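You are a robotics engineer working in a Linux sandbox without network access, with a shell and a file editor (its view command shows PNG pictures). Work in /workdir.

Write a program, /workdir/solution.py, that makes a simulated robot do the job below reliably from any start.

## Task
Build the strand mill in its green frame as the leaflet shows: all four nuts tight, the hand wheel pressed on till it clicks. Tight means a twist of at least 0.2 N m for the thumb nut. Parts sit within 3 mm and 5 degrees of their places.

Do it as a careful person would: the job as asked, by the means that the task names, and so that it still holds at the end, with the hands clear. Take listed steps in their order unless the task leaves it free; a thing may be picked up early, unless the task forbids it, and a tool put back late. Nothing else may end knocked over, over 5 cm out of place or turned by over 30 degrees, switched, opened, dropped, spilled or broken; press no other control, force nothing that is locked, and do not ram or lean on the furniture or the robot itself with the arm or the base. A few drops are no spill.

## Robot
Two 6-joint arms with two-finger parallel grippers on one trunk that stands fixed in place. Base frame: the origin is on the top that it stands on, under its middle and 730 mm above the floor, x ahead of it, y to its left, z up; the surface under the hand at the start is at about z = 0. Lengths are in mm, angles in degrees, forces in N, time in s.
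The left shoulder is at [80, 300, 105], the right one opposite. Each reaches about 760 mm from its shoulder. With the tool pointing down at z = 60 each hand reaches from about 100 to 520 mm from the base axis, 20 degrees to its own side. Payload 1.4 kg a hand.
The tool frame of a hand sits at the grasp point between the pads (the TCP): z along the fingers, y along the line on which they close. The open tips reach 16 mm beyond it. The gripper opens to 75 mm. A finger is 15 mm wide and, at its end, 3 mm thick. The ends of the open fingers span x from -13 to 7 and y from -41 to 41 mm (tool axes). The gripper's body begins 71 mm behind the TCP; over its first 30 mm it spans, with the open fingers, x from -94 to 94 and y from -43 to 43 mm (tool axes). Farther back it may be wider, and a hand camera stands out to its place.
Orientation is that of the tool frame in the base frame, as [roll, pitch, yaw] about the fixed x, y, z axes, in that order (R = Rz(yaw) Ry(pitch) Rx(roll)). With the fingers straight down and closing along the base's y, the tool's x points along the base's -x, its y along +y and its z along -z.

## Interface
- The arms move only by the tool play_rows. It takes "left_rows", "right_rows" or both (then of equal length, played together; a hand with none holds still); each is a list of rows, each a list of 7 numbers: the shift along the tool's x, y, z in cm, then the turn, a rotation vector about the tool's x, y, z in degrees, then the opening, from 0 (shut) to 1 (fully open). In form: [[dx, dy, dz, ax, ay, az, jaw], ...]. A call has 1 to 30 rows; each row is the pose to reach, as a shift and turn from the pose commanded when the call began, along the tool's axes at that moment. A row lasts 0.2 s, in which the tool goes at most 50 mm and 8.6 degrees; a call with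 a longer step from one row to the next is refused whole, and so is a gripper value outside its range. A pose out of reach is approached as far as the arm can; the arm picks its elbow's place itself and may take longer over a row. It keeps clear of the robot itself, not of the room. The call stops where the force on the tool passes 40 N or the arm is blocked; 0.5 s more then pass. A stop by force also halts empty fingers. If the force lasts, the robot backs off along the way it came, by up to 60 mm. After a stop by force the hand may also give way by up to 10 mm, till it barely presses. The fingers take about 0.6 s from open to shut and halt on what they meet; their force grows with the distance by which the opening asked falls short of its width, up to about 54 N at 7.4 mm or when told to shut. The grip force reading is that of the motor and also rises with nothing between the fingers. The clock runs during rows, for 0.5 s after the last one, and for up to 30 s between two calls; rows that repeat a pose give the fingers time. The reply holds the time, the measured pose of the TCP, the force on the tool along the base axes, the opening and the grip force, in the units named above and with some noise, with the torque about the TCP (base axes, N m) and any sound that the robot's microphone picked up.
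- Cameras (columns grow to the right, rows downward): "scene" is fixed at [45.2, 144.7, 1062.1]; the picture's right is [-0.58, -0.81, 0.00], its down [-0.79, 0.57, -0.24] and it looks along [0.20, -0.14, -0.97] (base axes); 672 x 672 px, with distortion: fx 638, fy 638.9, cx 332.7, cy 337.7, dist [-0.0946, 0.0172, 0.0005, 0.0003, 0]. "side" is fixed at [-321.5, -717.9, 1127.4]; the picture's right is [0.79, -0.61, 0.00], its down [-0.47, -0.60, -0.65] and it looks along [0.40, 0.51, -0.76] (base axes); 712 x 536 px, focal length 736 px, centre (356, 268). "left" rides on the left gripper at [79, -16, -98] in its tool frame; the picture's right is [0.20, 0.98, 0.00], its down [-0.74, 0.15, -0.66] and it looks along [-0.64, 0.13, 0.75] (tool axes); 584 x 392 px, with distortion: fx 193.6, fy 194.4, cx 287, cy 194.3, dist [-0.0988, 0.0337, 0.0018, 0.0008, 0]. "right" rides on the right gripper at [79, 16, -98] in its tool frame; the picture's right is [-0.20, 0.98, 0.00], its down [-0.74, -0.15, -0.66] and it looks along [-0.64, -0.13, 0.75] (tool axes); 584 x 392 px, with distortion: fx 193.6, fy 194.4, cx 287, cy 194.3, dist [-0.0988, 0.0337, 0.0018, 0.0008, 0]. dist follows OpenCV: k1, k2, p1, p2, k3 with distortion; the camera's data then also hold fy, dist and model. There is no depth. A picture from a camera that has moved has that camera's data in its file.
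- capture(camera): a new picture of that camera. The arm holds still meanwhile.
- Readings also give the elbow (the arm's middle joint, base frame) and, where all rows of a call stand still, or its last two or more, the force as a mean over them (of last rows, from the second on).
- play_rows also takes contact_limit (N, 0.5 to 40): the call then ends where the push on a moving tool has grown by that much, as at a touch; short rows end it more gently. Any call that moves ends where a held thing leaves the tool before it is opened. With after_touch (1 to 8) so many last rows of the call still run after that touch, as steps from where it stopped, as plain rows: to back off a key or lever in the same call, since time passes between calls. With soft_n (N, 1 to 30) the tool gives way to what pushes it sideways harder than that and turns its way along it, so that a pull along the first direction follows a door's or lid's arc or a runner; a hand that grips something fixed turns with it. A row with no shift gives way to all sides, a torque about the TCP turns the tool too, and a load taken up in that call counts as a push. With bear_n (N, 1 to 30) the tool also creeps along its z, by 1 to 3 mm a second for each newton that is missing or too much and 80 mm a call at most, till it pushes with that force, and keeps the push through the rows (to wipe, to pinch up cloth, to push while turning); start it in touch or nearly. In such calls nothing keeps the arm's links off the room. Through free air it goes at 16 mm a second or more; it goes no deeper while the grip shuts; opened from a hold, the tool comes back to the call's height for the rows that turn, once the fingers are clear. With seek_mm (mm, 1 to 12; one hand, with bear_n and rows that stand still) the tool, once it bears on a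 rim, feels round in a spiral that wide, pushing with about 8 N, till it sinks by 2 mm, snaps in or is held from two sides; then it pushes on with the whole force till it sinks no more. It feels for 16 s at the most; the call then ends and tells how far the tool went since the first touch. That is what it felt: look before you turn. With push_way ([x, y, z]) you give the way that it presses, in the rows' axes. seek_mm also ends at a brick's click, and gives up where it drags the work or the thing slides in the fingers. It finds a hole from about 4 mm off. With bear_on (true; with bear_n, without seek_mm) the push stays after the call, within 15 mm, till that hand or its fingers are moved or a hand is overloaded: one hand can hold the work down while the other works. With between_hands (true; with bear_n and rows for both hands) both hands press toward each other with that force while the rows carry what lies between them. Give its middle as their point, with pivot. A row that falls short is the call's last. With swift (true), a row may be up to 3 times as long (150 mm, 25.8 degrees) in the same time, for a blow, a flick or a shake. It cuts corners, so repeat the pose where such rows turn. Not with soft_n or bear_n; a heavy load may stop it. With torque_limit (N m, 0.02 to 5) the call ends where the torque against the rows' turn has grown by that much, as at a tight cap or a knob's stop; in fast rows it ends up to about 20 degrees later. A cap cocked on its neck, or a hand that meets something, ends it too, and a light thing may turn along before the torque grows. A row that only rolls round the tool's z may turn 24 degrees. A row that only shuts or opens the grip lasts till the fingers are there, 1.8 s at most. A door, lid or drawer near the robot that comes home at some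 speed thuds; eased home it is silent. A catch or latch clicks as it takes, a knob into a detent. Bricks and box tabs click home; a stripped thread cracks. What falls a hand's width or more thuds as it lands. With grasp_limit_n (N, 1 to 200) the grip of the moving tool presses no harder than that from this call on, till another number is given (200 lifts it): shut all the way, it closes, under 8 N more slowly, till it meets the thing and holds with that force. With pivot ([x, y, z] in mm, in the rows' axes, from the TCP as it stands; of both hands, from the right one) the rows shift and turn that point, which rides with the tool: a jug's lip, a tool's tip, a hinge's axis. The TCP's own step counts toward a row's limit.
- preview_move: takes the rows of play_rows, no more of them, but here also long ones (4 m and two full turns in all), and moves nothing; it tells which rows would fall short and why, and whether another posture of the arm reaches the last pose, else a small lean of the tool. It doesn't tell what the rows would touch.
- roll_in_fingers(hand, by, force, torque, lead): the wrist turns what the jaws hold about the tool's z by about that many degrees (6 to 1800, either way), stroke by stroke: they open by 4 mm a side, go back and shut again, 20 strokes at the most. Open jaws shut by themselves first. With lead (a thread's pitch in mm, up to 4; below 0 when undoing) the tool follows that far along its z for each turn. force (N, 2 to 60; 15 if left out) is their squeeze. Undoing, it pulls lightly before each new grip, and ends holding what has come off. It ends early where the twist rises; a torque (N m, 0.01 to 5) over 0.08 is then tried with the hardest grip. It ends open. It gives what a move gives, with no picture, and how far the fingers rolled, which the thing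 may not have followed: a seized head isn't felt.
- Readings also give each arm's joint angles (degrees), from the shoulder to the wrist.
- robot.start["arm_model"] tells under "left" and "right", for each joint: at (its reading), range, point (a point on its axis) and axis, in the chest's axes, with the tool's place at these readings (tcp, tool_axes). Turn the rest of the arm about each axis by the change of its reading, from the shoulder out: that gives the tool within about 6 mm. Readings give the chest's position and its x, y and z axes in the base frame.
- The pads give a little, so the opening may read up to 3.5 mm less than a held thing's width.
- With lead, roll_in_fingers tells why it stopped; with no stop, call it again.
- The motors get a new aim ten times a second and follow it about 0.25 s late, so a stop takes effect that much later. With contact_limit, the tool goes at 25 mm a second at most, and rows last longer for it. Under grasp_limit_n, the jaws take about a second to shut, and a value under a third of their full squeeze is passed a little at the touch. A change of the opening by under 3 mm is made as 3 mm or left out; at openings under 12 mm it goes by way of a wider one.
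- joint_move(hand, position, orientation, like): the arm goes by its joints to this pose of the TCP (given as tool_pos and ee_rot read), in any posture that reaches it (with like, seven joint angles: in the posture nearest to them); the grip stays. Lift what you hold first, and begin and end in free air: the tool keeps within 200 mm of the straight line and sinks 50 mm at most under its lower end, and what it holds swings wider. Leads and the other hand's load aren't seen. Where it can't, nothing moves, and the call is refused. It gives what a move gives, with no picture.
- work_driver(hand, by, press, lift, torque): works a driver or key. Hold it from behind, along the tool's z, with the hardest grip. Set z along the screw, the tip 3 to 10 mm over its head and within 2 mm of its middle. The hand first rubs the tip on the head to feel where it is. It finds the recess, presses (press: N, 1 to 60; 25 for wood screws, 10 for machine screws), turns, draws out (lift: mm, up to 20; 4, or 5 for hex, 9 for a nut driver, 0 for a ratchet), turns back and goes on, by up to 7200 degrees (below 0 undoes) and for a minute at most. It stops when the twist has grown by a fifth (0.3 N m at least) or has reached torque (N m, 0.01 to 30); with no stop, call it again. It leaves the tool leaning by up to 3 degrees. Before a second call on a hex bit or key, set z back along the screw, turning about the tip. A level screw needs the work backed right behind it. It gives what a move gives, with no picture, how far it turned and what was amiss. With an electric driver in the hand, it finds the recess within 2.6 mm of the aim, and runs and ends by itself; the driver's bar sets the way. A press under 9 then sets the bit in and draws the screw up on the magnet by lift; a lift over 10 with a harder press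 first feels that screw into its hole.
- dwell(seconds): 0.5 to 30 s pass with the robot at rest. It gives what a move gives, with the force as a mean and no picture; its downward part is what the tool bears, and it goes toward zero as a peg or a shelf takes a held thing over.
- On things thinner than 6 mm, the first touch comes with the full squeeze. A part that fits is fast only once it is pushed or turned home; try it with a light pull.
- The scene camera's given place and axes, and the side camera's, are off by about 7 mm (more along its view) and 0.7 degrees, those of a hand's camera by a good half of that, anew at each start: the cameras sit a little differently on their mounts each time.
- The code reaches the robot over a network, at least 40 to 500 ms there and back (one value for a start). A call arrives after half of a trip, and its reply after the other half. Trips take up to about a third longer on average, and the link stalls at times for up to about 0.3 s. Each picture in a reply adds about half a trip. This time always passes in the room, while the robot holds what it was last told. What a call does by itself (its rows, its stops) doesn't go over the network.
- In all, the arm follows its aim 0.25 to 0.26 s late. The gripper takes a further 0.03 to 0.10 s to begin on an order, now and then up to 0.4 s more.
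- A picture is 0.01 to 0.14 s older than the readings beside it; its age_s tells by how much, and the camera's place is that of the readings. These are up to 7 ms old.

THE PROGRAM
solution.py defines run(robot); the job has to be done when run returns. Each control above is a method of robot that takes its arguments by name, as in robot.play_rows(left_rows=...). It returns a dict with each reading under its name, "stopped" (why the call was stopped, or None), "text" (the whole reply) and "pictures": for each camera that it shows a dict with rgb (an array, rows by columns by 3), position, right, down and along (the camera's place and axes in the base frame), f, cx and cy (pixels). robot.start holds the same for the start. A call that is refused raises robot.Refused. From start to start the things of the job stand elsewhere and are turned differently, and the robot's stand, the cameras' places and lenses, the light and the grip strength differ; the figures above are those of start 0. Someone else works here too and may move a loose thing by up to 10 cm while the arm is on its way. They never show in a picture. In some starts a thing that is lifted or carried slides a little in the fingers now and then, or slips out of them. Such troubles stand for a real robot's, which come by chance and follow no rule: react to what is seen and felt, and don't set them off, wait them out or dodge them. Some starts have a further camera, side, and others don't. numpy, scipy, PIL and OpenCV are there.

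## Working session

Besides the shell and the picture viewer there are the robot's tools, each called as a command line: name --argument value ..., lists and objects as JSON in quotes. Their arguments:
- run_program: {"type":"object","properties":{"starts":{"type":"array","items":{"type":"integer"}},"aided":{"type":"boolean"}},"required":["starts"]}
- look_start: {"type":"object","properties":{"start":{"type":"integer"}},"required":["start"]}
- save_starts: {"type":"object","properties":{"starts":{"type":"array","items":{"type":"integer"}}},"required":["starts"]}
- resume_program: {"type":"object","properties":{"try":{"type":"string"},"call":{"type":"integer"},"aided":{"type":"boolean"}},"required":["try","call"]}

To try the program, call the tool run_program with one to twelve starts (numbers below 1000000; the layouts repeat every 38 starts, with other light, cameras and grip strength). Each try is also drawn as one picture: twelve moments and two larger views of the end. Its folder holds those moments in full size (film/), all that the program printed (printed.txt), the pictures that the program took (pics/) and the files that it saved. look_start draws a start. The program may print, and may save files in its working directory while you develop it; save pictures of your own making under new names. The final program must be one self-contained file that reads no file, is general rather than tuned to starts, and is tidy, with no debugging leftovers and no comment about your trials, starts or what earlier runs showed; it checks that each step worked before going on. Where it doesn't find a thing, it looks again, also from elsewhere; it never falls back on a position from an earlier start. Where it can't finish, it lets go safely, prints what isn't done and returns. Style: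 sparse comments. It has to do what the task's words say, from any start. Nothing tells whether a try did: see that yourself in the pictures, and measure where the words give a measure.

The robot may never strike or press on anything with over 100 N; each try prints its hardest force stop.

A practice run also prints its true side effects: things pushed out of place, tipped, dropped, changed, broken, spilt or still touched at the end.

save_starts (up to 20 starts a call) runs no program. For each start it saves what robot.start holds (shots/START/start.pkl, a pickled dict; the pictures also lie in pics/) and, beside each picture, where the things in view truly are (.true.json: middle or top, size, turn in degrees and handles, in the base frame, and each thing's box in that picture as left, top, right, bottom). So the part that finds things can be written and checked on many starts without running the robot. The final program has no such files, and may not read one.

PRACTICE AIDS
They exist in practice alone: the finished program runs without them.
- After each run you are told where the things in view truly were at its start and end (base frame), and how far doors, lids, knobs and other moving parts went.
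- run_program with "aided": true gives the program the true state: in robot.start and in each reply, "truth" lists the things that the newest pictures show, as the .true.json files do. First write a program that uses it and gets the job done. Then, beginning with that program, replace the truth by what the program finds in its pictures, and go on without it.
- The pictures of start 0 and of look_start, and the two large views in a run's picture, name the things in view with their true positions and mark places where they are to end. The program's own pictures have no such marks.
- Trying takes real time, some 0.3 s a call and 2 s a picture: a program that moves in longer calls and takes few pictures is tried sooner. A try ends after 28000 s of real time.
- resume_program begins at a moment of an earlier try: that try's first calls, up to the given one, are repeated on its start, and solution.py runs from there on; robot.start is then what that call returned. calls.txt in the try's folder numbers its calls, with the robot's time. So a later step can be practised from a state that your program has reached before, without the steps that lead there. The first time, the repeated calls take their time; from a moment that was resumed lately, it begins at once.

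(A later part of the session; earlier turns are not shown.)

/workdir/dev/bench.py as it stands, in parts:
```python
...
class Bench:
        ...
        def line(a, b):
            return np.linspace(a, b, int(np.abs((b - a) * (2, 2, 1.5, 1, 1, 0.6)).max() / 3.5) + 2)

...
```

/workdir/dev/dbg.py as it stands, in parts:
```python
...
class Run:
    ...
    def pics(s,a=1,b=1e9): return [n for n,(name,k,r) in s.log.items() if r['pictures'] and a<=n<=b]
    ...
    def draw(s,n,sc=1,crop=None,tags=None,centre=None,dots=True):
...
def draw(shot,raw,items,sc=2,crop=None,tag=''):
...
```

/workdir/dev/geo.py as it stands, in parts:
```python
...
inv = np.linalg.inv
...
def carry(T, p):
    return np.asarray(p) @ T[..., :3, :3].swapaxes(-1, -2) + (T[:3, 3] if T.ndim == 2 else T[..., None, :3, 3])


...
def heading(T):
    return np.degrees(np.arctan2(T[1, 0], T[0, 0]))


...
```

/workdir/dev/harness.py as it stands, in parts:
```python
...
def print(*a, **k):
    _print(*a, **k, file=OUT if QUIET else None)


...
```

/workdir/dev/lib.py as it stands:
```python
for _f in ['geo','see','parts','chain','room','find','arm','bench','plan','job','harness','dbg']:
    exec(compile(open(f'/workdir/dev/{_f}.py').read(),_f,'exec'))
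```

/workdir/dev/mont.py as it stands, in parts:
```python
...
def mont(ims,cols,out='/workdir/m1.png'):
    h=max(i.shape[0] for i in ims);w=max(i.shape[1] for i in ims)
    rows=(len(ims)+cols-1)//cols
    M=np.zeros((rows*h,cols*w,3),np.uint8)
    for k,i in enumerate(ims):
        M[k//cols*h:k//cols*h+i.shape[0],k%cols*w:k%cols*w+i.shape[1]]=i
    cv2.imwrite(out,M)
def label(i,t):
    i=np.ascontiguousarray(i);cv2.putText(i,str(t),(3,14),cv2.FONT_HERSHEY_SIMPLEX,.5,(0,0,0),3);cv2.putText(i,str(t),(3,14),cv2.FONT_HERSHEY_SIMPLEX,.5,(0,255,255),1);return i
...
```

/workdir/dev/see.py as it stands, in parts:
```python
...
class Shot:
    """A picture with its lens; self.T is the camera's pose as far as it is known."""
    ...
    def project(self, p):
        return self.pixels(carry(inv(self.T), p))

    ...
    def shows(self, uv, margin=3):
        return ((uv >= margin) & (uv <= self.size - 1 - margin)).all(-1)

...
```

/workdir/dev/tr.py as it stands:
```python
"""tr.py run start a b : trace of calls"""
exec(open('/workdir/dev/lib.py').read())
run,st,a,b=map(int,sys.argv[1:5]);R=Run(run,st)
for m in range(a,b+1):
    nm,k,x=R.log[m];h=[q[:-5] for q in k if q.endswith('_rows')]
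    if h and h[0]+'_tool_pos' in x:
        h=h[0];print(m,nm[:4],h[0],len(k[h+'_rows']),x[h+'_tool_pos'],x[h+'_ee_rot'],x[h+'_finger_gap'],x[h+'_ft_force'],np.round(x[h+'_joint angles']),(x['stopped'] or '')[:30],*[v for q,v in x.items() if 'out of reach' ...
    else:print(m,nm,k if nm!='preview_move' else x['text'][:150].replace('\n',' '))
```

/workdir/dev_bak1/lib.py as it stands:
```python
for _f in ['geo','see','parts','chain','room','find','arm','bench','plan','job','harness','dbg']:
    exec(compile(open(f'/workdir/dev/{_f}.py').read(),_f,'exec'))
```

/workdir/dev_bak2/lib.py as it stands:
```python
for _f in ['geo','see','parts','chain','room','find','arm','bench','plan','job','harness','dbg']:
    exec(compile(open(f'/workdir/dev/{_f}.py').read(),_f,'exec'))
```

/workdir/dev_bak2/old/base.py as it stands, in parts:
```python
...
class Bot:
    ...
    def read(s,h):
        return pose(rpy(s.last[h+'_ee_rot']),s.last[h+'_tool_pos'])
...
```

```bash
cd /workdir/dev; python3 - <<'E'
exec(open('lib.py').read())
R=Run(25,3)
print(R.log[276][2]['text'][:900])
j=R.job(max(c for c in R.check if c<=276))
print('leaflet',carry(j.arms[0].base@inv(j.arms[0].foot),j.leaflet[:3,3]),heading(j.arms[0].base@inv(j.arms[0].foot)@j.leaflet))
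for t in R.log[0][2]['truth']: print(t['name'],t['centre'],t['size'],t['yaw'])
E
ls ../runs/025_start3/film; cat ../runs/025_start3/printed.txt | tail -5
```

```text
time_s: 431.7
left_tool_pos: [152.5, 475.9, 331.2]
left_ee_rot: [177.1, 53.8, -121.6]
left_ft_force: [-0.1, -0.3, 0.0]
left_wrist_torque: [0.0, 0.01, 0.0]
left_finger_gap: 75.0
left_finger_force: 0.1
left_joint angles: [-61.7, -36.0, 0.0, 90.9, 71.2, 90.2, -1.9]
left_elbow: [-4.0, 181.1, 319.1]
right_tool_pos: [309.6, -422.6, 236.1]
right_ee_rot: [178.3, 23.8, 161.4]
right_ft_force: [-1.5, 0.3, -2.2]
right_wrist_torque: [0.04, -0.01, 0.03]
right_finger_gap: 75.0
right_finger_force: 0.1
right_joint angles: [-28.0, -5.6, 0.0, 84.4, 78.0, 84.6, -8.7]
right_elbow: [54.9, -296.9, 368.0]
right joints allow a turn about the tool's z of: [130.0, -110.0]
chest position: [-0.2, -0.0, 104.9]
chest axes: [[1.0, 0.0, 0.0], [0.0, 1.0, 0.0], [0.0, 0.0, 1.0]]
stops so far: 1, the hardest at 40 N
stopped in row 9 (right hand): the force on the tool passed its limit at 40 N (the readings are from after th
leaflet [369.07   5.     1.72] -52.45825943622744
brass bearing block [383.0, 419.0, 13.0] [19.0, 29.0, 26.0] -139.0
black spacer block [166.0, 208.0, 16.0] [19.0, 29.0, 31.0] -63.0
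brass bearing block [457.0, 274.0, 13.0] [19.0, 29.0, 26.0] -147.0
brass bearing block [462.0, 202.0, 13.0] [19.0, 29.0, 26.0] 20.0
black spacer block [501.0, 235.0, 16.0] [19.0, 29.0, 31.0] 53.0
brass bearing block [571.0, 242.0, 13.0] [19.0, 29.0, 26.0] -102.0
steel roller [557.0, 411.0, 25.0] [30.0, 30.0, 135.0] -45.0
red rubber roller [610.0, 373.0, 25.0] [30.0, 30.0, 114.0] -45.0
clamp bar [296.0, -8.0, 18.0] [18.0, 76.0, 8.0] -135.0
clamp bar [255.0, -49.0, 18.0] [18.0, 76.0, 8.0] -135.0
blue strand guide [159.0, -103.0, 46.0] [40.0, 6.0, 82.0] -135.0
thumb nut [190.0, 360.0, 8.0] [26.0, 26.0, 16.0] 107.0
thumb nut [303.0, 338.0, 8.0] [26.0, 26.0, 16.0] 9.0
thumb nut [205.0, -216.0, 8.0] [26.0, 26.0, 16.0] -92.0
thumb nut [254.0, 172.0, 8.0] [26.0, 26.0, 16.0] 159.0
wooden hand wheel [87.0, 121.0, 16.0] [54.0, 54.0, 32.0] -98.0
00_0s.png
01_101s.png
02_245s.png
03_434s.png
04_588s.png
05_761s.png
06_970s.png
07_1082s.png
08_1189s.png
09_1293s.png
10_1400s.png
11_1507s.png
!stopped 707 stopped in row 10 (right hand): the force on the tool passed its limit at 40 N (the readings are fro
TROUBLE 707 the right arm stopped in row 10 (right hand): the force on the tool passed its limit at 40
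GAVE UP the right arm stopped in row 10 (right hand): the force on the tool passed its limit at 40 N (the readings are from after the stop); the commanded pose is now the measured one
done 6 of 16
calls 708 cpu 55
```

View /workdir/runs/025_start3/film.png

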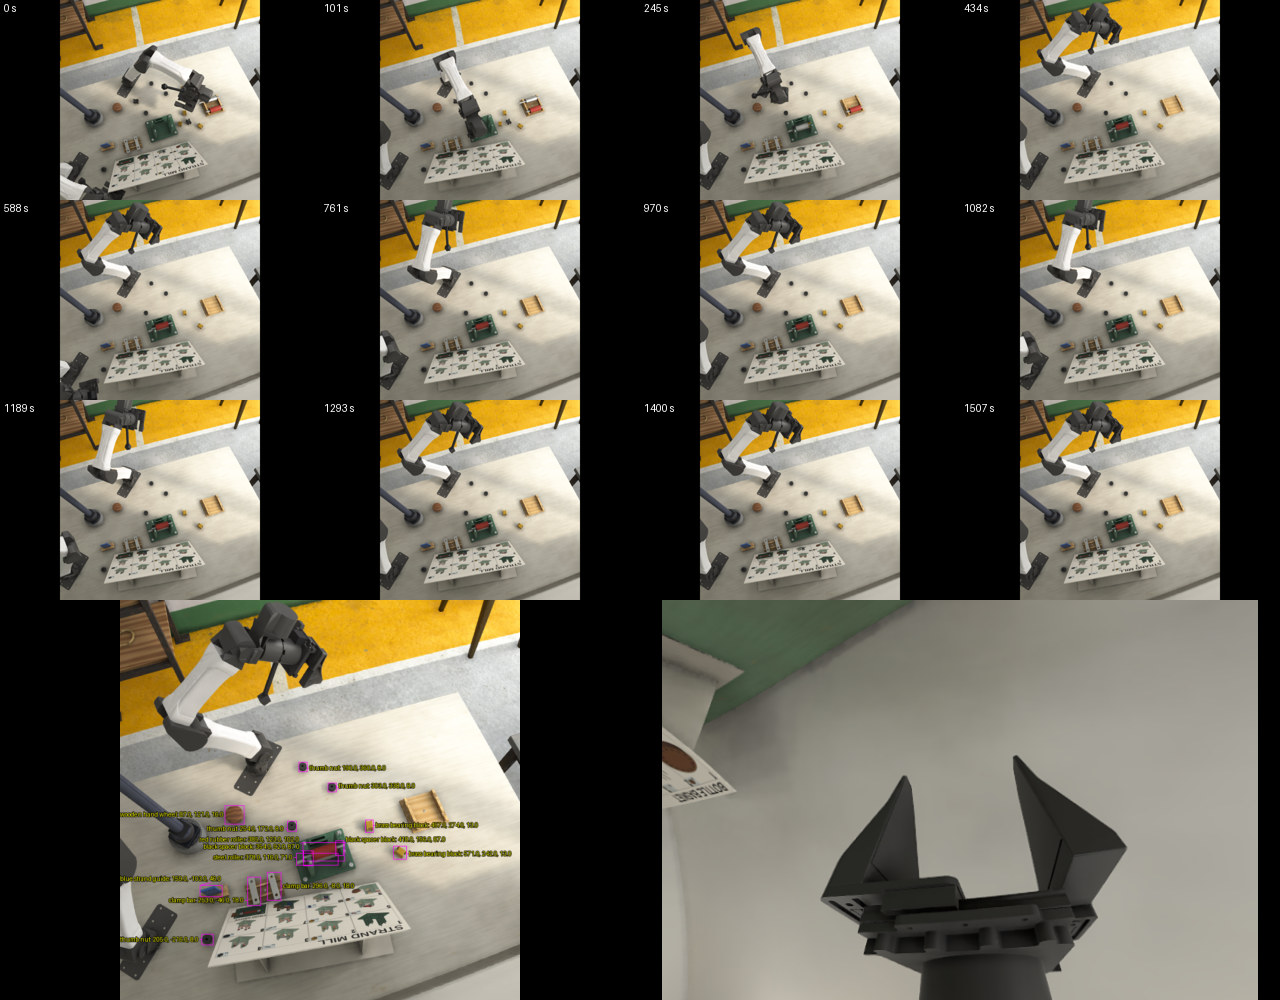

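```bash
cd /workdir/dev; python3 - <<'E'
exec(open('lib.py').read())
R=Run(25,3)
ims=[label(R.pic(0,c)['rgb'][...,::-1].copy(),c) for c in R.log[0][2]['pictures'] if c in('right','side')]
ims+=[R.draw(n,1,dots=False) for n in R.pics(296,320) if 'right' in R.log[n][2]['pictures']][:5]
mont(ims,3)
E
```

```text
(no output)
```

View /workdir/m1.png

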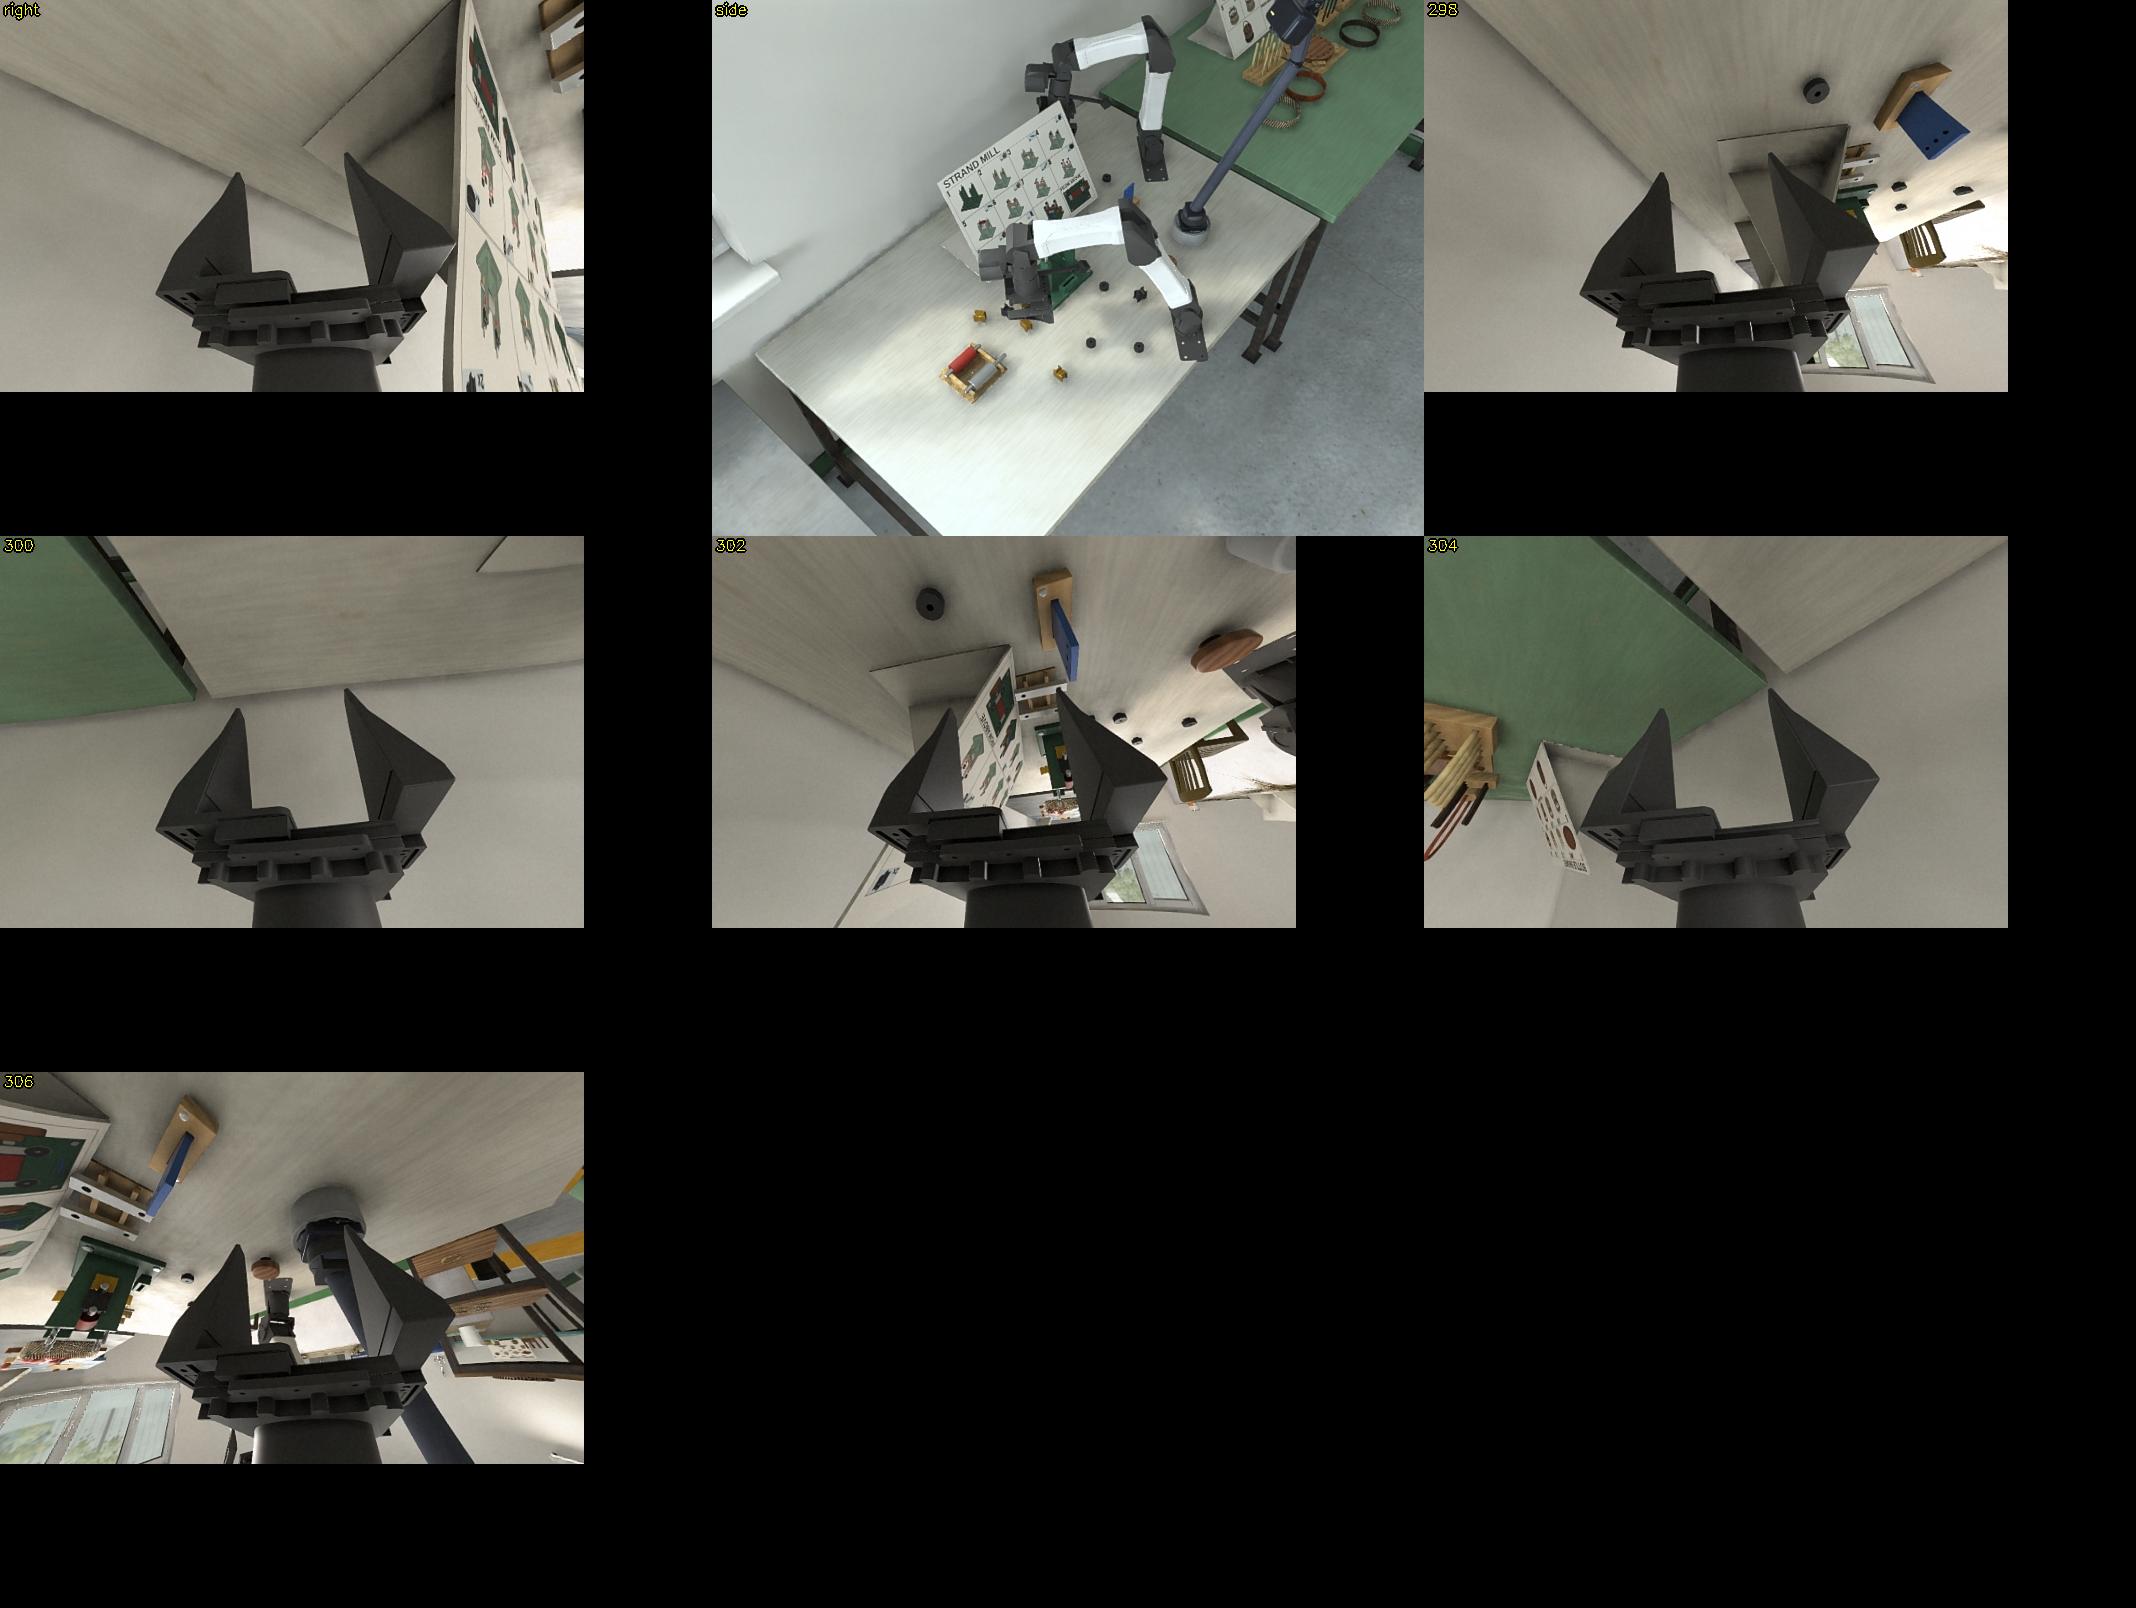

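```bash
cd /workdir/dev; cat > g1.py <<'E'
exec(open('lib.py').read())
import os
ims=[]
for run,st in [(25,k) for k in range(1,9)]+[(23,k) for k in range(9,15)]+[(24,k) for k in range(9,15)]:
    try:R=Run(run,st)
    except Exception: continue
    if not R.check or len(ims)>=12: continue
    j=R.job(min(R.check)); n=[n for n in R.pics() if 'scene' in R.log[n][2]['pictures']][0]
    shot=Shot(R.pic(n));shot.T=j.overhead.T
    g=np.mgrid[500:-700:-4,1000:-1000:-4].transpose(1,2,0)
    P=carry(j.leaflet,np.dstack([g,0*g[...,:1]]).reshape(-1,3))
    uv=shot.project(P).reshape(*g.shape).astype(np.float32)
    im=cv2.remap(R.pic(n)['rgb'][...,::-1].copy(),uv[...,0],uv[...,1],cv2.INTER_LINEAR)
    if 'side' in R.log[0][2]['pictures']:
        s2=Shot(R.pic(0,'side'));s2.T=j.arms[0].origin@inv(j.arms[0].base)@s2.T
        uv2=s2.project(P).reshape(*g.shape).astype(np.float32)
        im2=cv2.remap(R.pic(0,'side')['rgb'][...,::-1].copy(),uv2[...,0],uv2[...,1],cv2.INTER_LINEAR)
        im=np.where(shot.shows(uv)[...,None],im,im2)
    for x in (-400,0,300): cv2.line(im,(0,(500-x)//4),(500,(500-x)//4),(255,0,255),1)
    for y in (-600,0,600): cv2.line(im,((1000-y)//4,0),((1000-y)//4,300),(255,0,255),1)
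    ims.append(label(im,f'{st} {heading(j.leaflet):.0f}'))
mont(ims,3)
E
python3 g1.py
```

```text
(no output)
```

View /workdir/m1.png

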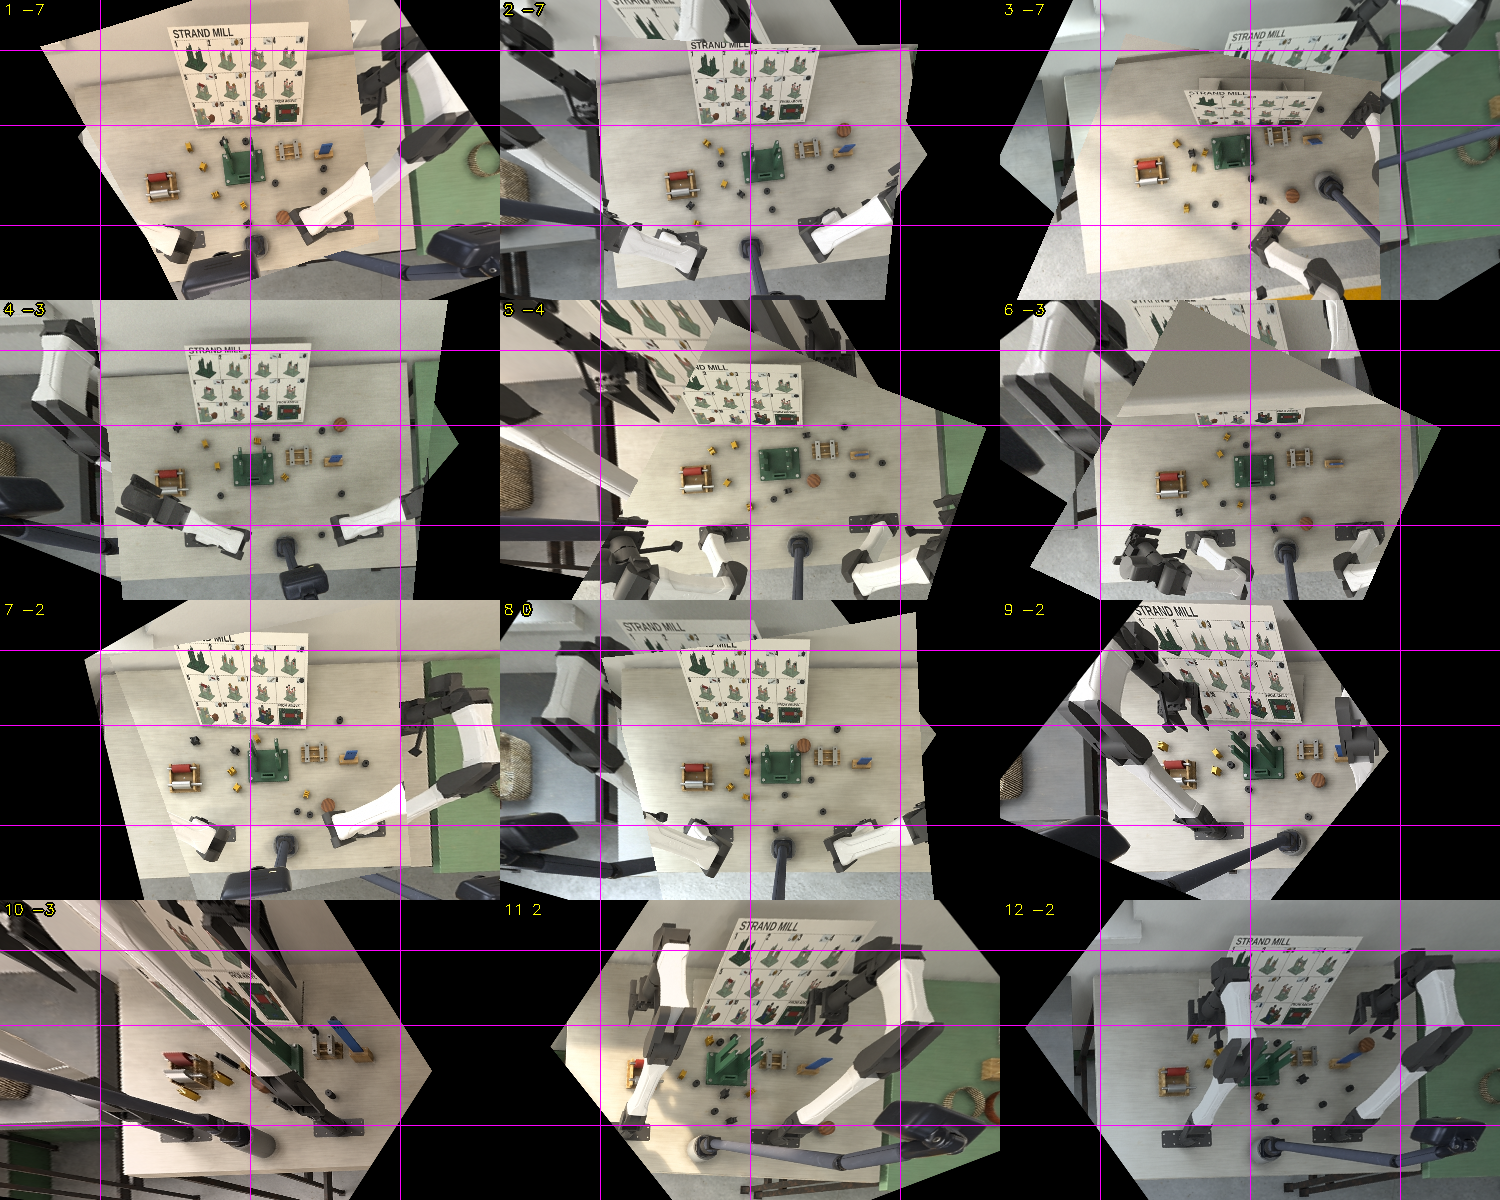

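```bash
cd /workdir/dev; for a in "6 522 525" "7 505 507" "7 521 523" "7 646 648"; do python3 tr.py 25 $a | cut -c1-420; done; grep -n '>>' ../runs/025_start4/out.txt | cut -c1-140 | head -30
```

```text
522 play l 4 [309.4, 160.0, 155.9] [178.4, 19.2, 163.7] 23.6 [0.7, -2.6, 6.0] [ 31.  -4.   0. 101.  65.  96.  14.] 
523 play l 2 [309.6, 160.2, 156.1] [178.2, 19.3, 163.8] 38.4 [-0.2, -1.3, 0.5] [ 31.  -4.   0. 101.  65.  97.  14.]  row 1 (row 1: the arm can't take that pose from this posture; short by 0.0 mm and 3.0 degrees)
524 joint_move {'hand': 'left', 'position': [309.6, 160.2, 156.1], 'orientation': [178.2, 19.3, 163.8], 'like': [31.0, -4.2, 0.0, 101.3, 64.7, 96.6, 14.0]}
525 play l 4 [310.0, 159.4, 175.8] [178.3, 19.5, 163.7] 38.4 [-2.2, 1.1, -1.3] [31. -4.  0. 96. 69. 97. 14.] 
505 play l 2 [308.6, 103.9, 161.7] [-178.6, 15.8, 178.8] 37.7 [0.0, -0.2, 0.9] [38.  5.  0. 90. 71. 98. 36.]  row 1 (row 1: the arm can't take that pose from this posture; short by 0.0 mm and 3.0 degrees)
506 joint_move {'hand': 'left', 'position': [308.6, 103.9, 161.7], 'orientation': [-178.6, 15.8, 178.8], 'like': [38.0, 5.4, 0.0, 89.8, 71.2, 98.2, 35.6]}
507 play l 4 [308.8, 102.9, 180.3] [-178.4, 16.1, 178.8] 37.7 [-3.1, 0.9, -3.0] [38.  6.  0. 85. 75. 98. 36.] 
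521 play l 2 [311.1, 102.6, 159.7] [-179.2, 16.9, 171.1] 38.0 [0.6, -1.1, 1.6] [38.  5.  0. 91. 69. 98. 28.]  row 1 (row 1: the arm can't take that pose from this posture; short by 0.0 mm and 3.0 degrees)
522 joint_move {'hand': 'left', 'position': [311.1, 102.6, 159.7], 'orientation': [-179.2, 16.9, 171.1], 'like': [38.4, 5.2, 0.0, 90.6, 69.0, 97.5, 28.4]}
523 play l 4 [311.9, 103.2, 179.3] [-179.1, 17.2, 171.3] 38.0 [-2.4, 1.8, -1.0] [38.  6.  0. 86. 73. 98. 28.] 
646 play l 2 [358.8, 104.2, 160.6] [-178.1, 26.1, -176.6] 38.0 [1.0, -0.7, 1.2] [ 36.   6.   0.  90.  61. 105.  36.]  row 1 (row 1: the arm can't take that pose from this posture; short by 0.0 mm and 3.0 degrees)
647 joint_move {'hand': 'left', 'position': [358.8, 104.2, 160.6], 'orientation': [-178.1, 26.1, -176.6], 'like': [36.0, 6.4, 0.0, 90.5, 61.2, 104.6, 36.1]}
648 play l 4 [358.9, 103.1, 180.7] [-177.9, 26.3, -176.6] 38.0 [-1.7, 2.1, -0.3] [ 36.   7.   0.  85.  66. 105.  36.] 
75:>> doubt lower left brass block 0.21 n12 [-0.05  0.28 -0.89] 60
123:>> set down steel roller [-178.25  -63.21] -3 118
308:>> !stopped 322 stopped in row 13 (left hand): the held thing left the tool; the commanded pose is now the measured 
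309:>> TROUBLE 322 the left arm stopped in row 13 (left hand): the held thing left the tool; the commanded po
310:>> forget clamp bar [  1.56  44.36 164.02] 322
312:>> part clamp bar [-197.95 -495.08    4.  ] 105 1.0 0.33 0.42 324
328:>> TROUBLE 328 the right arm fell short
330:>> TROUBLE 332 the right arm fell short
332:>> TROUBLE 336 the right arm fell short
334:>> TROUBLE 340 the right arm fell short
336:>> TROUBLE 344 the right arm fell short
338:>> TROUBLE 348 the right arm fell short
340:>> TROUBLE 352 the right arm fell short
342:>> TROUBLE 356 the right arm fell short
344:>> TROUBLE 360 the right arm fell short
346:>> TROUBLE 364 the right arm fell short
347:>> GAVE UP the right arm fell short
348:>> done 8 of 16
349:>> calls 365 cpu 40
```

```bash
cd /workdir/dev; python3 tr.py 25 6 519 523 | cut -c1-300; python3 tr.py 25 4 324 332 | cut -c1-520; python3 - <<'E'
exec(open('lib.py').read())
R=Run(25,6)
for n in (521,522,523): print(n,np.array(R.log[n][1]['left_rows']),{k:v for k,v in R.log[n][1].items() if 'rows' not in k})
print(R.log[523][2]['text'])
E
sed -n 308,330p ../runs/025_start4/out.txt | cut -c1-200
```

```text
519 play l 4 [310.1, 158.7, 156.4] [177.7, 20.7, -175.7] 23.6 [1.6, -2.5, 5.7] [ 33.  -3.   0. 100.  68. 104.  36.] 
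520 play l 4 [309.8, 159.5, 156.5] [177.7, 20.0, 177.5] 23.4 [0.4, -1.8, 4.5] [ 32.  -3.   0. 100.  66. 102.  28.] 
521 play l 4 [309.6, 160.0, 156.2] [178.1, 19.6, 170.5] 23.6 [1.4, -2.4, 6.3] [ 31.  -4.   0. 101.  65.  99.  21.] 
522 play l 4 [309.4, 160.0, 155.9] [178.4, 19.2, 163.7] 23.6 [0.7, -2.6, 6.0] [ 31.  -4.   0. 101.  65.  96.  14.] 
523 play l 2 [309.6, 160.2, 156.1] [178.2, 19.3, 163.8] 38.4 [-0.2, -1.3, 0.5] [ 31.  -4.   0. 101.  65.  97.  14.]  row 1 (row 1: the arm can't take that pose from this posture; short by 0.0 mm and 3.0 degrees)
324 capture {'camera': 'scene'}
325 play r 10 [141.4, -378.6, 82.2] [-179.4, -5.5, 120.8] 74.9 [1.5, -1.7, 0.9] [-49. -20.   0. 132.  74.  90.  10.] 
326 capture {'camera': 'right'}
327 play r 15 [146.9, -374.9, 60.5] [176.0, 5.2, -166.6] 74.9 [-0.5, -0.2, 0.9] [-34. -29.   0. 140.  68.  84. -48.]  row 13 (row 13: the arm would meet the robot's body; short by 3.0 mm and 4.0 degrees)
521 [[0.02 0.01 0.   0.86 0.09 2.33 0.  ]
 [0.03 0.02 0.   1.83 0.14 4.92 0.  ]
 [0.03 0.03 0.01 2.6  0.14 6.99 0.  ]
 [0.03 0.03 0.01 2.6  0.14 6.99 0.  ]] {}
522 [[ 0.02  0.01 -0.    0.87  0.09  2.34  0.  ]
 [ 0.03  0.02  0.    1.83  0.14  4.94  0.  ]
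 [ 0.03  0.03  0.    2.6   0.14  7.01  0.  ]
 [ 0.03  0.03  0.    2.6   0.14  7.01  0.  ]] {}
523 [[ 0.    0.    0.   -0.    0.   -0.    0.51]
 [ 0.    0.    0.   -0.    0.   -0.    0.51]] {}
time_s: 791.4
left_tool_pos: [309.6, 160.2, 156.1]
left_ee_rot: [178.2, 19.3, 163.8]
left_ft_force: [-0.2, -1.3, 0.5]
left_mean force: [-0.18, -0.04, 0.23]
left_wrist_torque: [-0.01, -0.03, 0.01]
left_finger_gap: 38.4
left_finger_force: 0.1
left_joint angles: [31.0, -4.2, 0.0, 101.3, 64.7, 96.6, 14.0]
left_elbow: [61.1, 299.9, 368.1]
left hand out of reach, approached as far as the arm can: row 1 (row 1: the arm can't take that pose from this posture; short by 0.0 mm and 3.0 degrees)
right_tool_pos: [151.6, -461.7, 316.3]
right_ee_rot: [177.6, 48.3, 117.3]
right_ft_force: [-0.4, 0.5, -0.1]
right_mean force: [0.0, -0.19, 0.2]
right_wrist_torque: [-0.01, 0.03, 0.0]
right_finger_gap: 75.0
right_finger_force: 0.1
right_joint angles: [-62.7, -35.3, 0.0, 90.8, 76.1, 87.6, 0.0]
right_elbow: [-1.0, -181.9, 321.1]
left joints allow a turn about the tool's z of: [140.0, -110.0]
chest position: [0.1, -0.0, 105.0]
chest axes: [[1.0, 0.0, 0.0], [0.0, 1.0, 0.0], [0.0, 0.0, 1.0]]
>> !stopped 322 stopped in row 13 (left hand): the held thing left the tool; the commanded pose is now the measured 
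>> TROUBLE 322 the left arm stopped in row 13 (left hand): the held thing left the tool; the commanded po
>> forget clamp bar [  1.56  44.36 164.02] 322
  spot clamp bar [-197.95 -495.08    4.  ] m19 s0.33 h0.42 324
>> part clamp bar [-197.95 -495.08    4.  ] 105 1.0 0.33 0.42 324
  spot clamp bar [96.27 33.1   4.  ] m19 s0.34 h0.53 324
  spot clamp bar [-209.32 -353.72    9.  ] m14 s0.42 h0.53 324
  spot clamp bar [-256.28   56.22    4.  ] m13 s0.25 h0.26 324
  spot clamp bar [-284.69 -129.38    4.  ] m12 s0.24 h0.21 324
  spot clamp bar [  2.78  61.57 133.68] m6 s0.20 h0.25 324
  spot clamp bar [-112.33  281.95    9.  ] m6 s0.24 h0.24 324
  spot clamp bar [  60.43 -166.84   20.31] m3 s0.38 h0.19 324
  spot clamp bar [-40.62 266.3    9.  ] m2 s0.19 h0.25 324
  spot clamp bar [  6.14 -84.11   9.  ] m2 s0.20 h0.18 324
  spot clamp bar [ 64.31 -17.11   9.  ] m2 s0.17 h0.45 324
  spot clamp bar [-287.95 -150.92    4.  ] m1 s0.13 h0.12 324
  spot clamp bar [-33.48 -83.49  19.82] m0 s0.18 h0.33 324
  spot clamp bar [  9.97 331.59   4.  ] m0 s0.03 h0.20 324
  spot clamp bar [-156.19  150.93    4.  ] m0 s0.03 h0.18 324
  recognise 326 [('clamp', '0.20/14', '1.0'), ('clamp', '0.27/13', '0.0'), ('clamp', '0.00/0', '1.0')]
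>> TROUBLE 328 the right arm fell short
  recognise 330 [('clamp', '0.22/17', '1.0'), ('clamp', '0.27/13', '0.0'), ('clamp', '0.00/0', '1.0')]
>> TROUBLE 332 the right arm fell shortTraceback (most recent call last):
  File "/workdir/dev/tr.py", line 5, in <module>
    nm,k,x=R.log[m];h=[q[:-5] for q in k if q.endswith('_rows')]
           ~~~~~^^^
KeyError: 328
```

```bash
cd /workdir/dev; python3 - <<'E'
exec(open('lib.py').read())
import os,collections
seen=collections.Counter()
for d in sorted(glob.glob('/workdir/runs/0[12]*_start*/log.pkl')):
    try: log=pickle.load(open(d,'rb'))[0]
    except Exception as e: continue
    for n,name,k,r in log:
        for q,v in r.items():
            if 'out of reach' in q and name=='play_rows':
                rows=[len(x) for a,x in k.items() if a.endswith('_rows')][0]
                seen[(rows,v[:110])]+=1
for k,v in seen.items(): print(v,k)
E
grep -n '>>' ../runs/025_start2/out.txt | cut -c1-140 | awk 'NR<75'
```

```text
1 (29, 'row 25 (row 25: the arm would meet the other arm; short by 17.0 mm and 1.0 degrees)')
1 (22, 'row 4 (row 4: the arm would meet the other arm; short by 18.0 mm and 2.0 degrees)')
1 (30, 'row 1 (row 1: the arm would meet the other arm; short by 14.0 mm and 3.0 degrees)')
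1 (30, 'row 1 (row 1: the arm would meet the other arm; short by 9.0 mm and 3.0 degrees)')
1 (30, "row 8 (row 8: the arm would meet the robot's body; short by 26.0 mm and 6.0 degrees)")
1 (30, "row 3 (row 3: the arm would meet the robot's body; short by 12.0 mm and 4.0 degrees)")
1 (26, 'row 7 (row 7: the arm would meet the other arm; short by 32.0 mm and 7.0 degrees)')
1 (29, 'row 1 (row 1: the arm would meet the other arm; short by 13.0 mm and 3.0 degrees)')
1 (30, 'row 1 (row 1: the arm would meet the other arm; short by 13.0 mm and 4.0 degrees)')
1 (27, 'row 6 (row 6: the arm would meet the other arm; short by 37.0 mm and 8.0 degrees)')
1 (30, 'row 1 (row 1: the arm would meet the other arm; short by 10.0 mm and 2.0 degrees)')
1 (30, "row 1 (row 1: the arm would meet the robot's body; short by 5.0 mm and 1.0 degrees)")
1 (18, 'row 14 (row 14: joint 4 at its end (1 is at the shoulder); short by 10.0 mm and 3.0 degrees)')
1 (10, 'row 7 (row 7: the arm would meet the other arm; short by 16.0 mm and 2.0 degrees)')
1 (29, 'row 1 (row 1: the arm would meet the other arm; short by 7.0 mm and 1.0 degrees)')
1 (30, 'row 2 (row 2: the arm would meet the other arm; short by 26.0 mm and 6.0 degrees)')
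1 (9, 'row 6 (row 6: joint 4 at its end (1 is at the shoulder); short by 34.0 mm and 8.0 degrees)')
1 (3, 'row 1 (row 1: joint 4 at its end (1 is at the shoulder); short by 6.0 mm and 1.0 degrees)')
1 (8, 'row 1 (row 1: joint 4 at its end (1 is at the shoulder); short by 8.0 mm and 3.0 degrees)')
1 (13, "row 10 (row 10: the arm would meet the robot's body; short by 9.0 mm and 3.0 degrees)")
1 (30, "row 1 (row 1: the arm would meet the robot's body; short by 12.0 mm and 4.0 degrees)")
1 (30, "row 6 (row 6: the arm would meet the robot's body; short by 30.0 mm and 7.0 degrees)")
2 (30, "row 2 (row 2: the arm would meet the robot's body; short by 11.0 mm and 3.0 degrees)")
1 (27, "row 8 (row 8: the arm would meet the robot's body; short by 9.0 mm and 2.0 degrees)")
2 (30, "row 1 (row 1: the arm would meet the robot's body; short by 12.0 mm and 3.0 degrees)")
1 (10, 'row 8 (row 8: joint 4 at its end (1 is at the shoulder); short by 14.0 mm and 4.0 degrees)')
1 (23, "row 8 (row 8: the arm would meet the robot's body; short by 25.0 mm and 6.0 degrees)")
1 (18, 'row 8 (row 8: joint 4 at its end (1 is at the shoulder); short by 35.0 mm and 8.0 degrees)')
1 (30, 'row 1 (row 1: joint 4 at its end (1 is at the shoulder); short by 10.0 mm and 2.0 degrees)')
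1 (30, 'row 3 (row 3: joint 4 at its end (1 is at the shoulder); short by 34.0 mm and 8.0 degrees)')
1 (27, 'row 1 (row 1: joint 4 at its end (1 is at the shoulder); short by 12.0 mm and 4.0 degrees)')
1 (30, "row 2 (row 2: the arm would meet the robot's body; short by 5.0 mm and 1.0 degrees)")
1 (9, 'row 4 (row 4: joint 4 at its end (1 is at the shoulder); short by 10.0 mm and 3.0 degrees)')
1 (30, "row 5 (row 5: the arm would meet the robot's body; short by 11.0 mm and 3.0 degrees)")
1 (9, 'row 5 (row 5: joint 4 at its end (1 is at the shoulder); short by 10.0 mm and 3.0 degrees)')
1 (30, 'row 14 (row 14: joint 1 at its end (1 is at the shoulder); short by 4.0 mm and 1.0 degrees)')
1 (30, 'row 2 (row 2: joint 1 at its end (1 is at the shoulder); short by 24.0 mm and 6.0 degrees)')
1 (30, 'row 5 (row 5: the arm would meet the other arm; short by 35.0 mm and 5.0 degrees)')
1 (30, 'row 1 (row 1: the arm would meet the other arm; short by 7.0 mm and 1.0 degrees)')
1 (23, "row 22 (row 22: the arm would meet the robot's body; short by 9.0 mm and 3.0 degrees)")
1 (23, "row 9 (row 9: the arm would meet the robot's body; short by 26.0 mm and 8.0 degrees)")
1 (30, "row 6 (row 6: the arm would meet the robot's body; short by 36.0 mm and 8.0 degrees)")
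1 (30, "row 11 (row 11: the arm would meet the robot's body; short by 14.0 mm and 3.0 degrees)")
1 (2, "row 1 (row 1: the arm would meet the robot's body; short by 6.0 mm and 0.0 degrees)")
1 (12, 'row 1 (row 1: joint 1 at its end (1 is at the shoulder); short by 13.0 mm and 3.0 degrees)')
1 (15, "row 13 (row 13: the arm would meet the robot's body; short by 3.0 mm and 4.0 degrees)")
1 (15, "row 14 (row 14: the arm would meet the robot's body; short by 7.0 mm and 6.0 degrees)")
2 (14, "row 12 (row 12: the arm would meet the robot's body; short by 4.0 mm and 4.0 degrees)")
1 (15, "row 13 (row 13: the arm would meet the robot's body; short by 4.0 mm and 4.0 degrees)")
4 (15, "row 14 (row 14: the arm would meet the robot's body; short by 6.0 mm and 6.0 degrees)")
1 (14, "row 12 (row 12: the arm would meet the robot's body; short by 3.0 mm and 4.0 degrees)")
4 (2, "row 1 (row 1: the arm can't take that pose from this posture; short by 0.0 mm and 3.0 degrees)")
60:>> set down brass block [-159.52  201.35] -7 63
103:>> set down brass block [-159.52  201.35] -5 130
115:>> !stopped 150 stopped in row 5 (right hand): the held thing left the tool; the commanded pose is now the measured 
116:>> TROUBLE 150 the right arm stopped in row 5 (right hand): the held thing left the tool; the commanded p
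117:>> forget brass block [-135.94  183.72  103.06] 150
119:>> part brass block [-141.3   250.14   13.  ] -89 -1.0 0.45 0.56 152
135:>> slid brass block 225 [-0.66  0.18  0.34 -0.52  1.47  0.72]
137:>> set down brass block [ 19.7  473.62] -3 236
150:>> set down brass block [ 19.7  473.62] -1 322
159:>> TROUBLE 375 the left hand does not get to the brass block
173:>> slid brass block 435 [ 1.83  0.39  0.26 -2.12 -9.4  -0.4 ]
187:>> peck lower left brass block [ 1.04 -0.49  0.  ] -2.4 453
191:>> peck lower left brass block [0.62 1.39 0.  ] -2.5 459
195:>> peck lower left brass block [ 0.41 -0.27  0.  ] -2.4 465
199:>> peck lower left brass block [ 0.55 -0.81  0.  ] -2.5 471
203:>> peck lower left brass block [-0.27 -0.39  0.  ] -2.5 476
207:>> peck lower left brass block [-0.99 -0.61  0.  ] -2.1 482
211:>> peck lower left brass block [0.2  0.95 0.  ] -2.5 488
215:>> peck lower left brass block [ 0.15 -0.27  0.  ] -2.2 494
219:>> peck lower left brass block [0.3  0.87 0.  ] -2.6 500
223:>> peck lower left brass block [-0.65  0.26  0.  ] -2.8 506
227:>> peck lower left brass block [0.23 0.83 0.  ] -2.7 511
231:>> peck lower left brass block [-0.34 -1.27  0.  ] -2.9 517
235:>> peck lower left brass block [-0.92  0.26  0.  ] -2.6 522
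239:>> peck lower left brass block [-0.51  0.86  0.  ] -2.5 526
243:>> peck lower left brass block [2.47 2.47 0.  ] -2.8 532
248:>> peck lower left brass block [4.62 1.77 0.  ] -5.5 539
252:>> peck lower left brass block [1.82 1.02 0.  ] -2.5 545
256:>> peck lower left brass block [-1.55  0.05  0.  ] -2.2 550
257:>> TROUBLE 553 the lower left brass block does not go in
259:>> set down brass block [-59.92 174.81] 3 560
281:>> peck lower left brass block [0.94 0.1  0.  ] -2.7 613
284:>> peck lower left brass block [-0.09  1.26  0.  ] -1.2 618
287:>> peck lower left brass block [-0.06  0.04  0.  ] -0.4 623
290:>> peck lower left brass block [-0.28 -0.04  0.  ] -0.9 628
293:>> peck lower left brass block [-0.74 -1.64  0.  ] -0.4 633
296:>> peck lower left brass block [-1.03  1.3   0.  ] -0.1 638
300:>> peck lower left brass block [ 1.4  -0.68  0.  ] -3.6 644
303:>> peck lower left brass block [-1.01  0.21  0.  ] -0.1 649
332:>> !stopped 682 stopped in row 7 (left hand): the held thing left the tool; the commanded pose is now the measured o
333:>> TROUBLE 682 the left arm stopped in row 7 (left hand): the held thing left the tool; the commanded pos
334:>> forget steel roller [ 10.49 194.61 152.62] 682
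339:>> part steel roller [ 80.69 204.25  23.74] -32 1.0 0.39 0.49 684
482:>> set down brass block [-186.06  101.75] -5 882
515:>> set down brass block [-84.91 175.19] -3 977
529:>> set down brass block [-84.91 175.19] -5 1025
543:>> set down brass block [-84.91 175.19] -5 1081
556:>> set down brass block [-84.91 175.19] -5 1143
570:>> set down brass block [-84.91 175.19] -5 1196
584:>> set down brass block [-84.91 175.19] -5 1260
598:>> set down brass block [-84.91 175.19] -5 1316
612:>> set down brass block [-84.91 175.19] -5 1381
626:>> set down brass block [-84.91 175.19] -3 1443
640:>> set down brass block [-84.91 175.19] -5 1497
663:>> set down brass block [-84.91 175.19] -5 1589
677:>> set down brass block [-84.91 175.19] -5 1652
691:>> set down brass block [-84.91 175.19] -5 1712
705:>> set down brass block [-84.91 175.19] -3 1772
719:>> set down brass block [-84.91 175.19] -5 1826
733:>> set down brass block [-84.91 175.19] -5 1880
756:>> set down brass block [-84.91 175.19] -5 1968
770:>> set down brass block [-84.91 175.19] -5 2027
793:>> set down brass block [-84.91 175.19] -5 2106
807:>> set down brass block [-84.91 175.19] -5 2157
819:>> !stopped 2202 stopped in row 5 (left hand): the held thing left the tool; the commanded pose is now the measured o
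820:>> TROUBLE 2202 the left arm stopped in row 5 (left hand): the held thing left the tool; the commanded pos
821:>> forget brass block [-82.77 172.61  40.  ] 2202
823:>> part brass block [-80.32 173.35   9.35] -151 0.0 0.62 0.63 2204
836:>> set down brass block [-84.91 175.19] -5 2241
850:>> set down brass block [-84.91 175.19] -5 2293
864:>> set down brass block [-84.91 175.19] -5 2348
877:>> set down brass block [-84.91 175.19] -5 2396
879:>> GAVE UP the brass block takes too many tries
880:>> done 7 of 16
```

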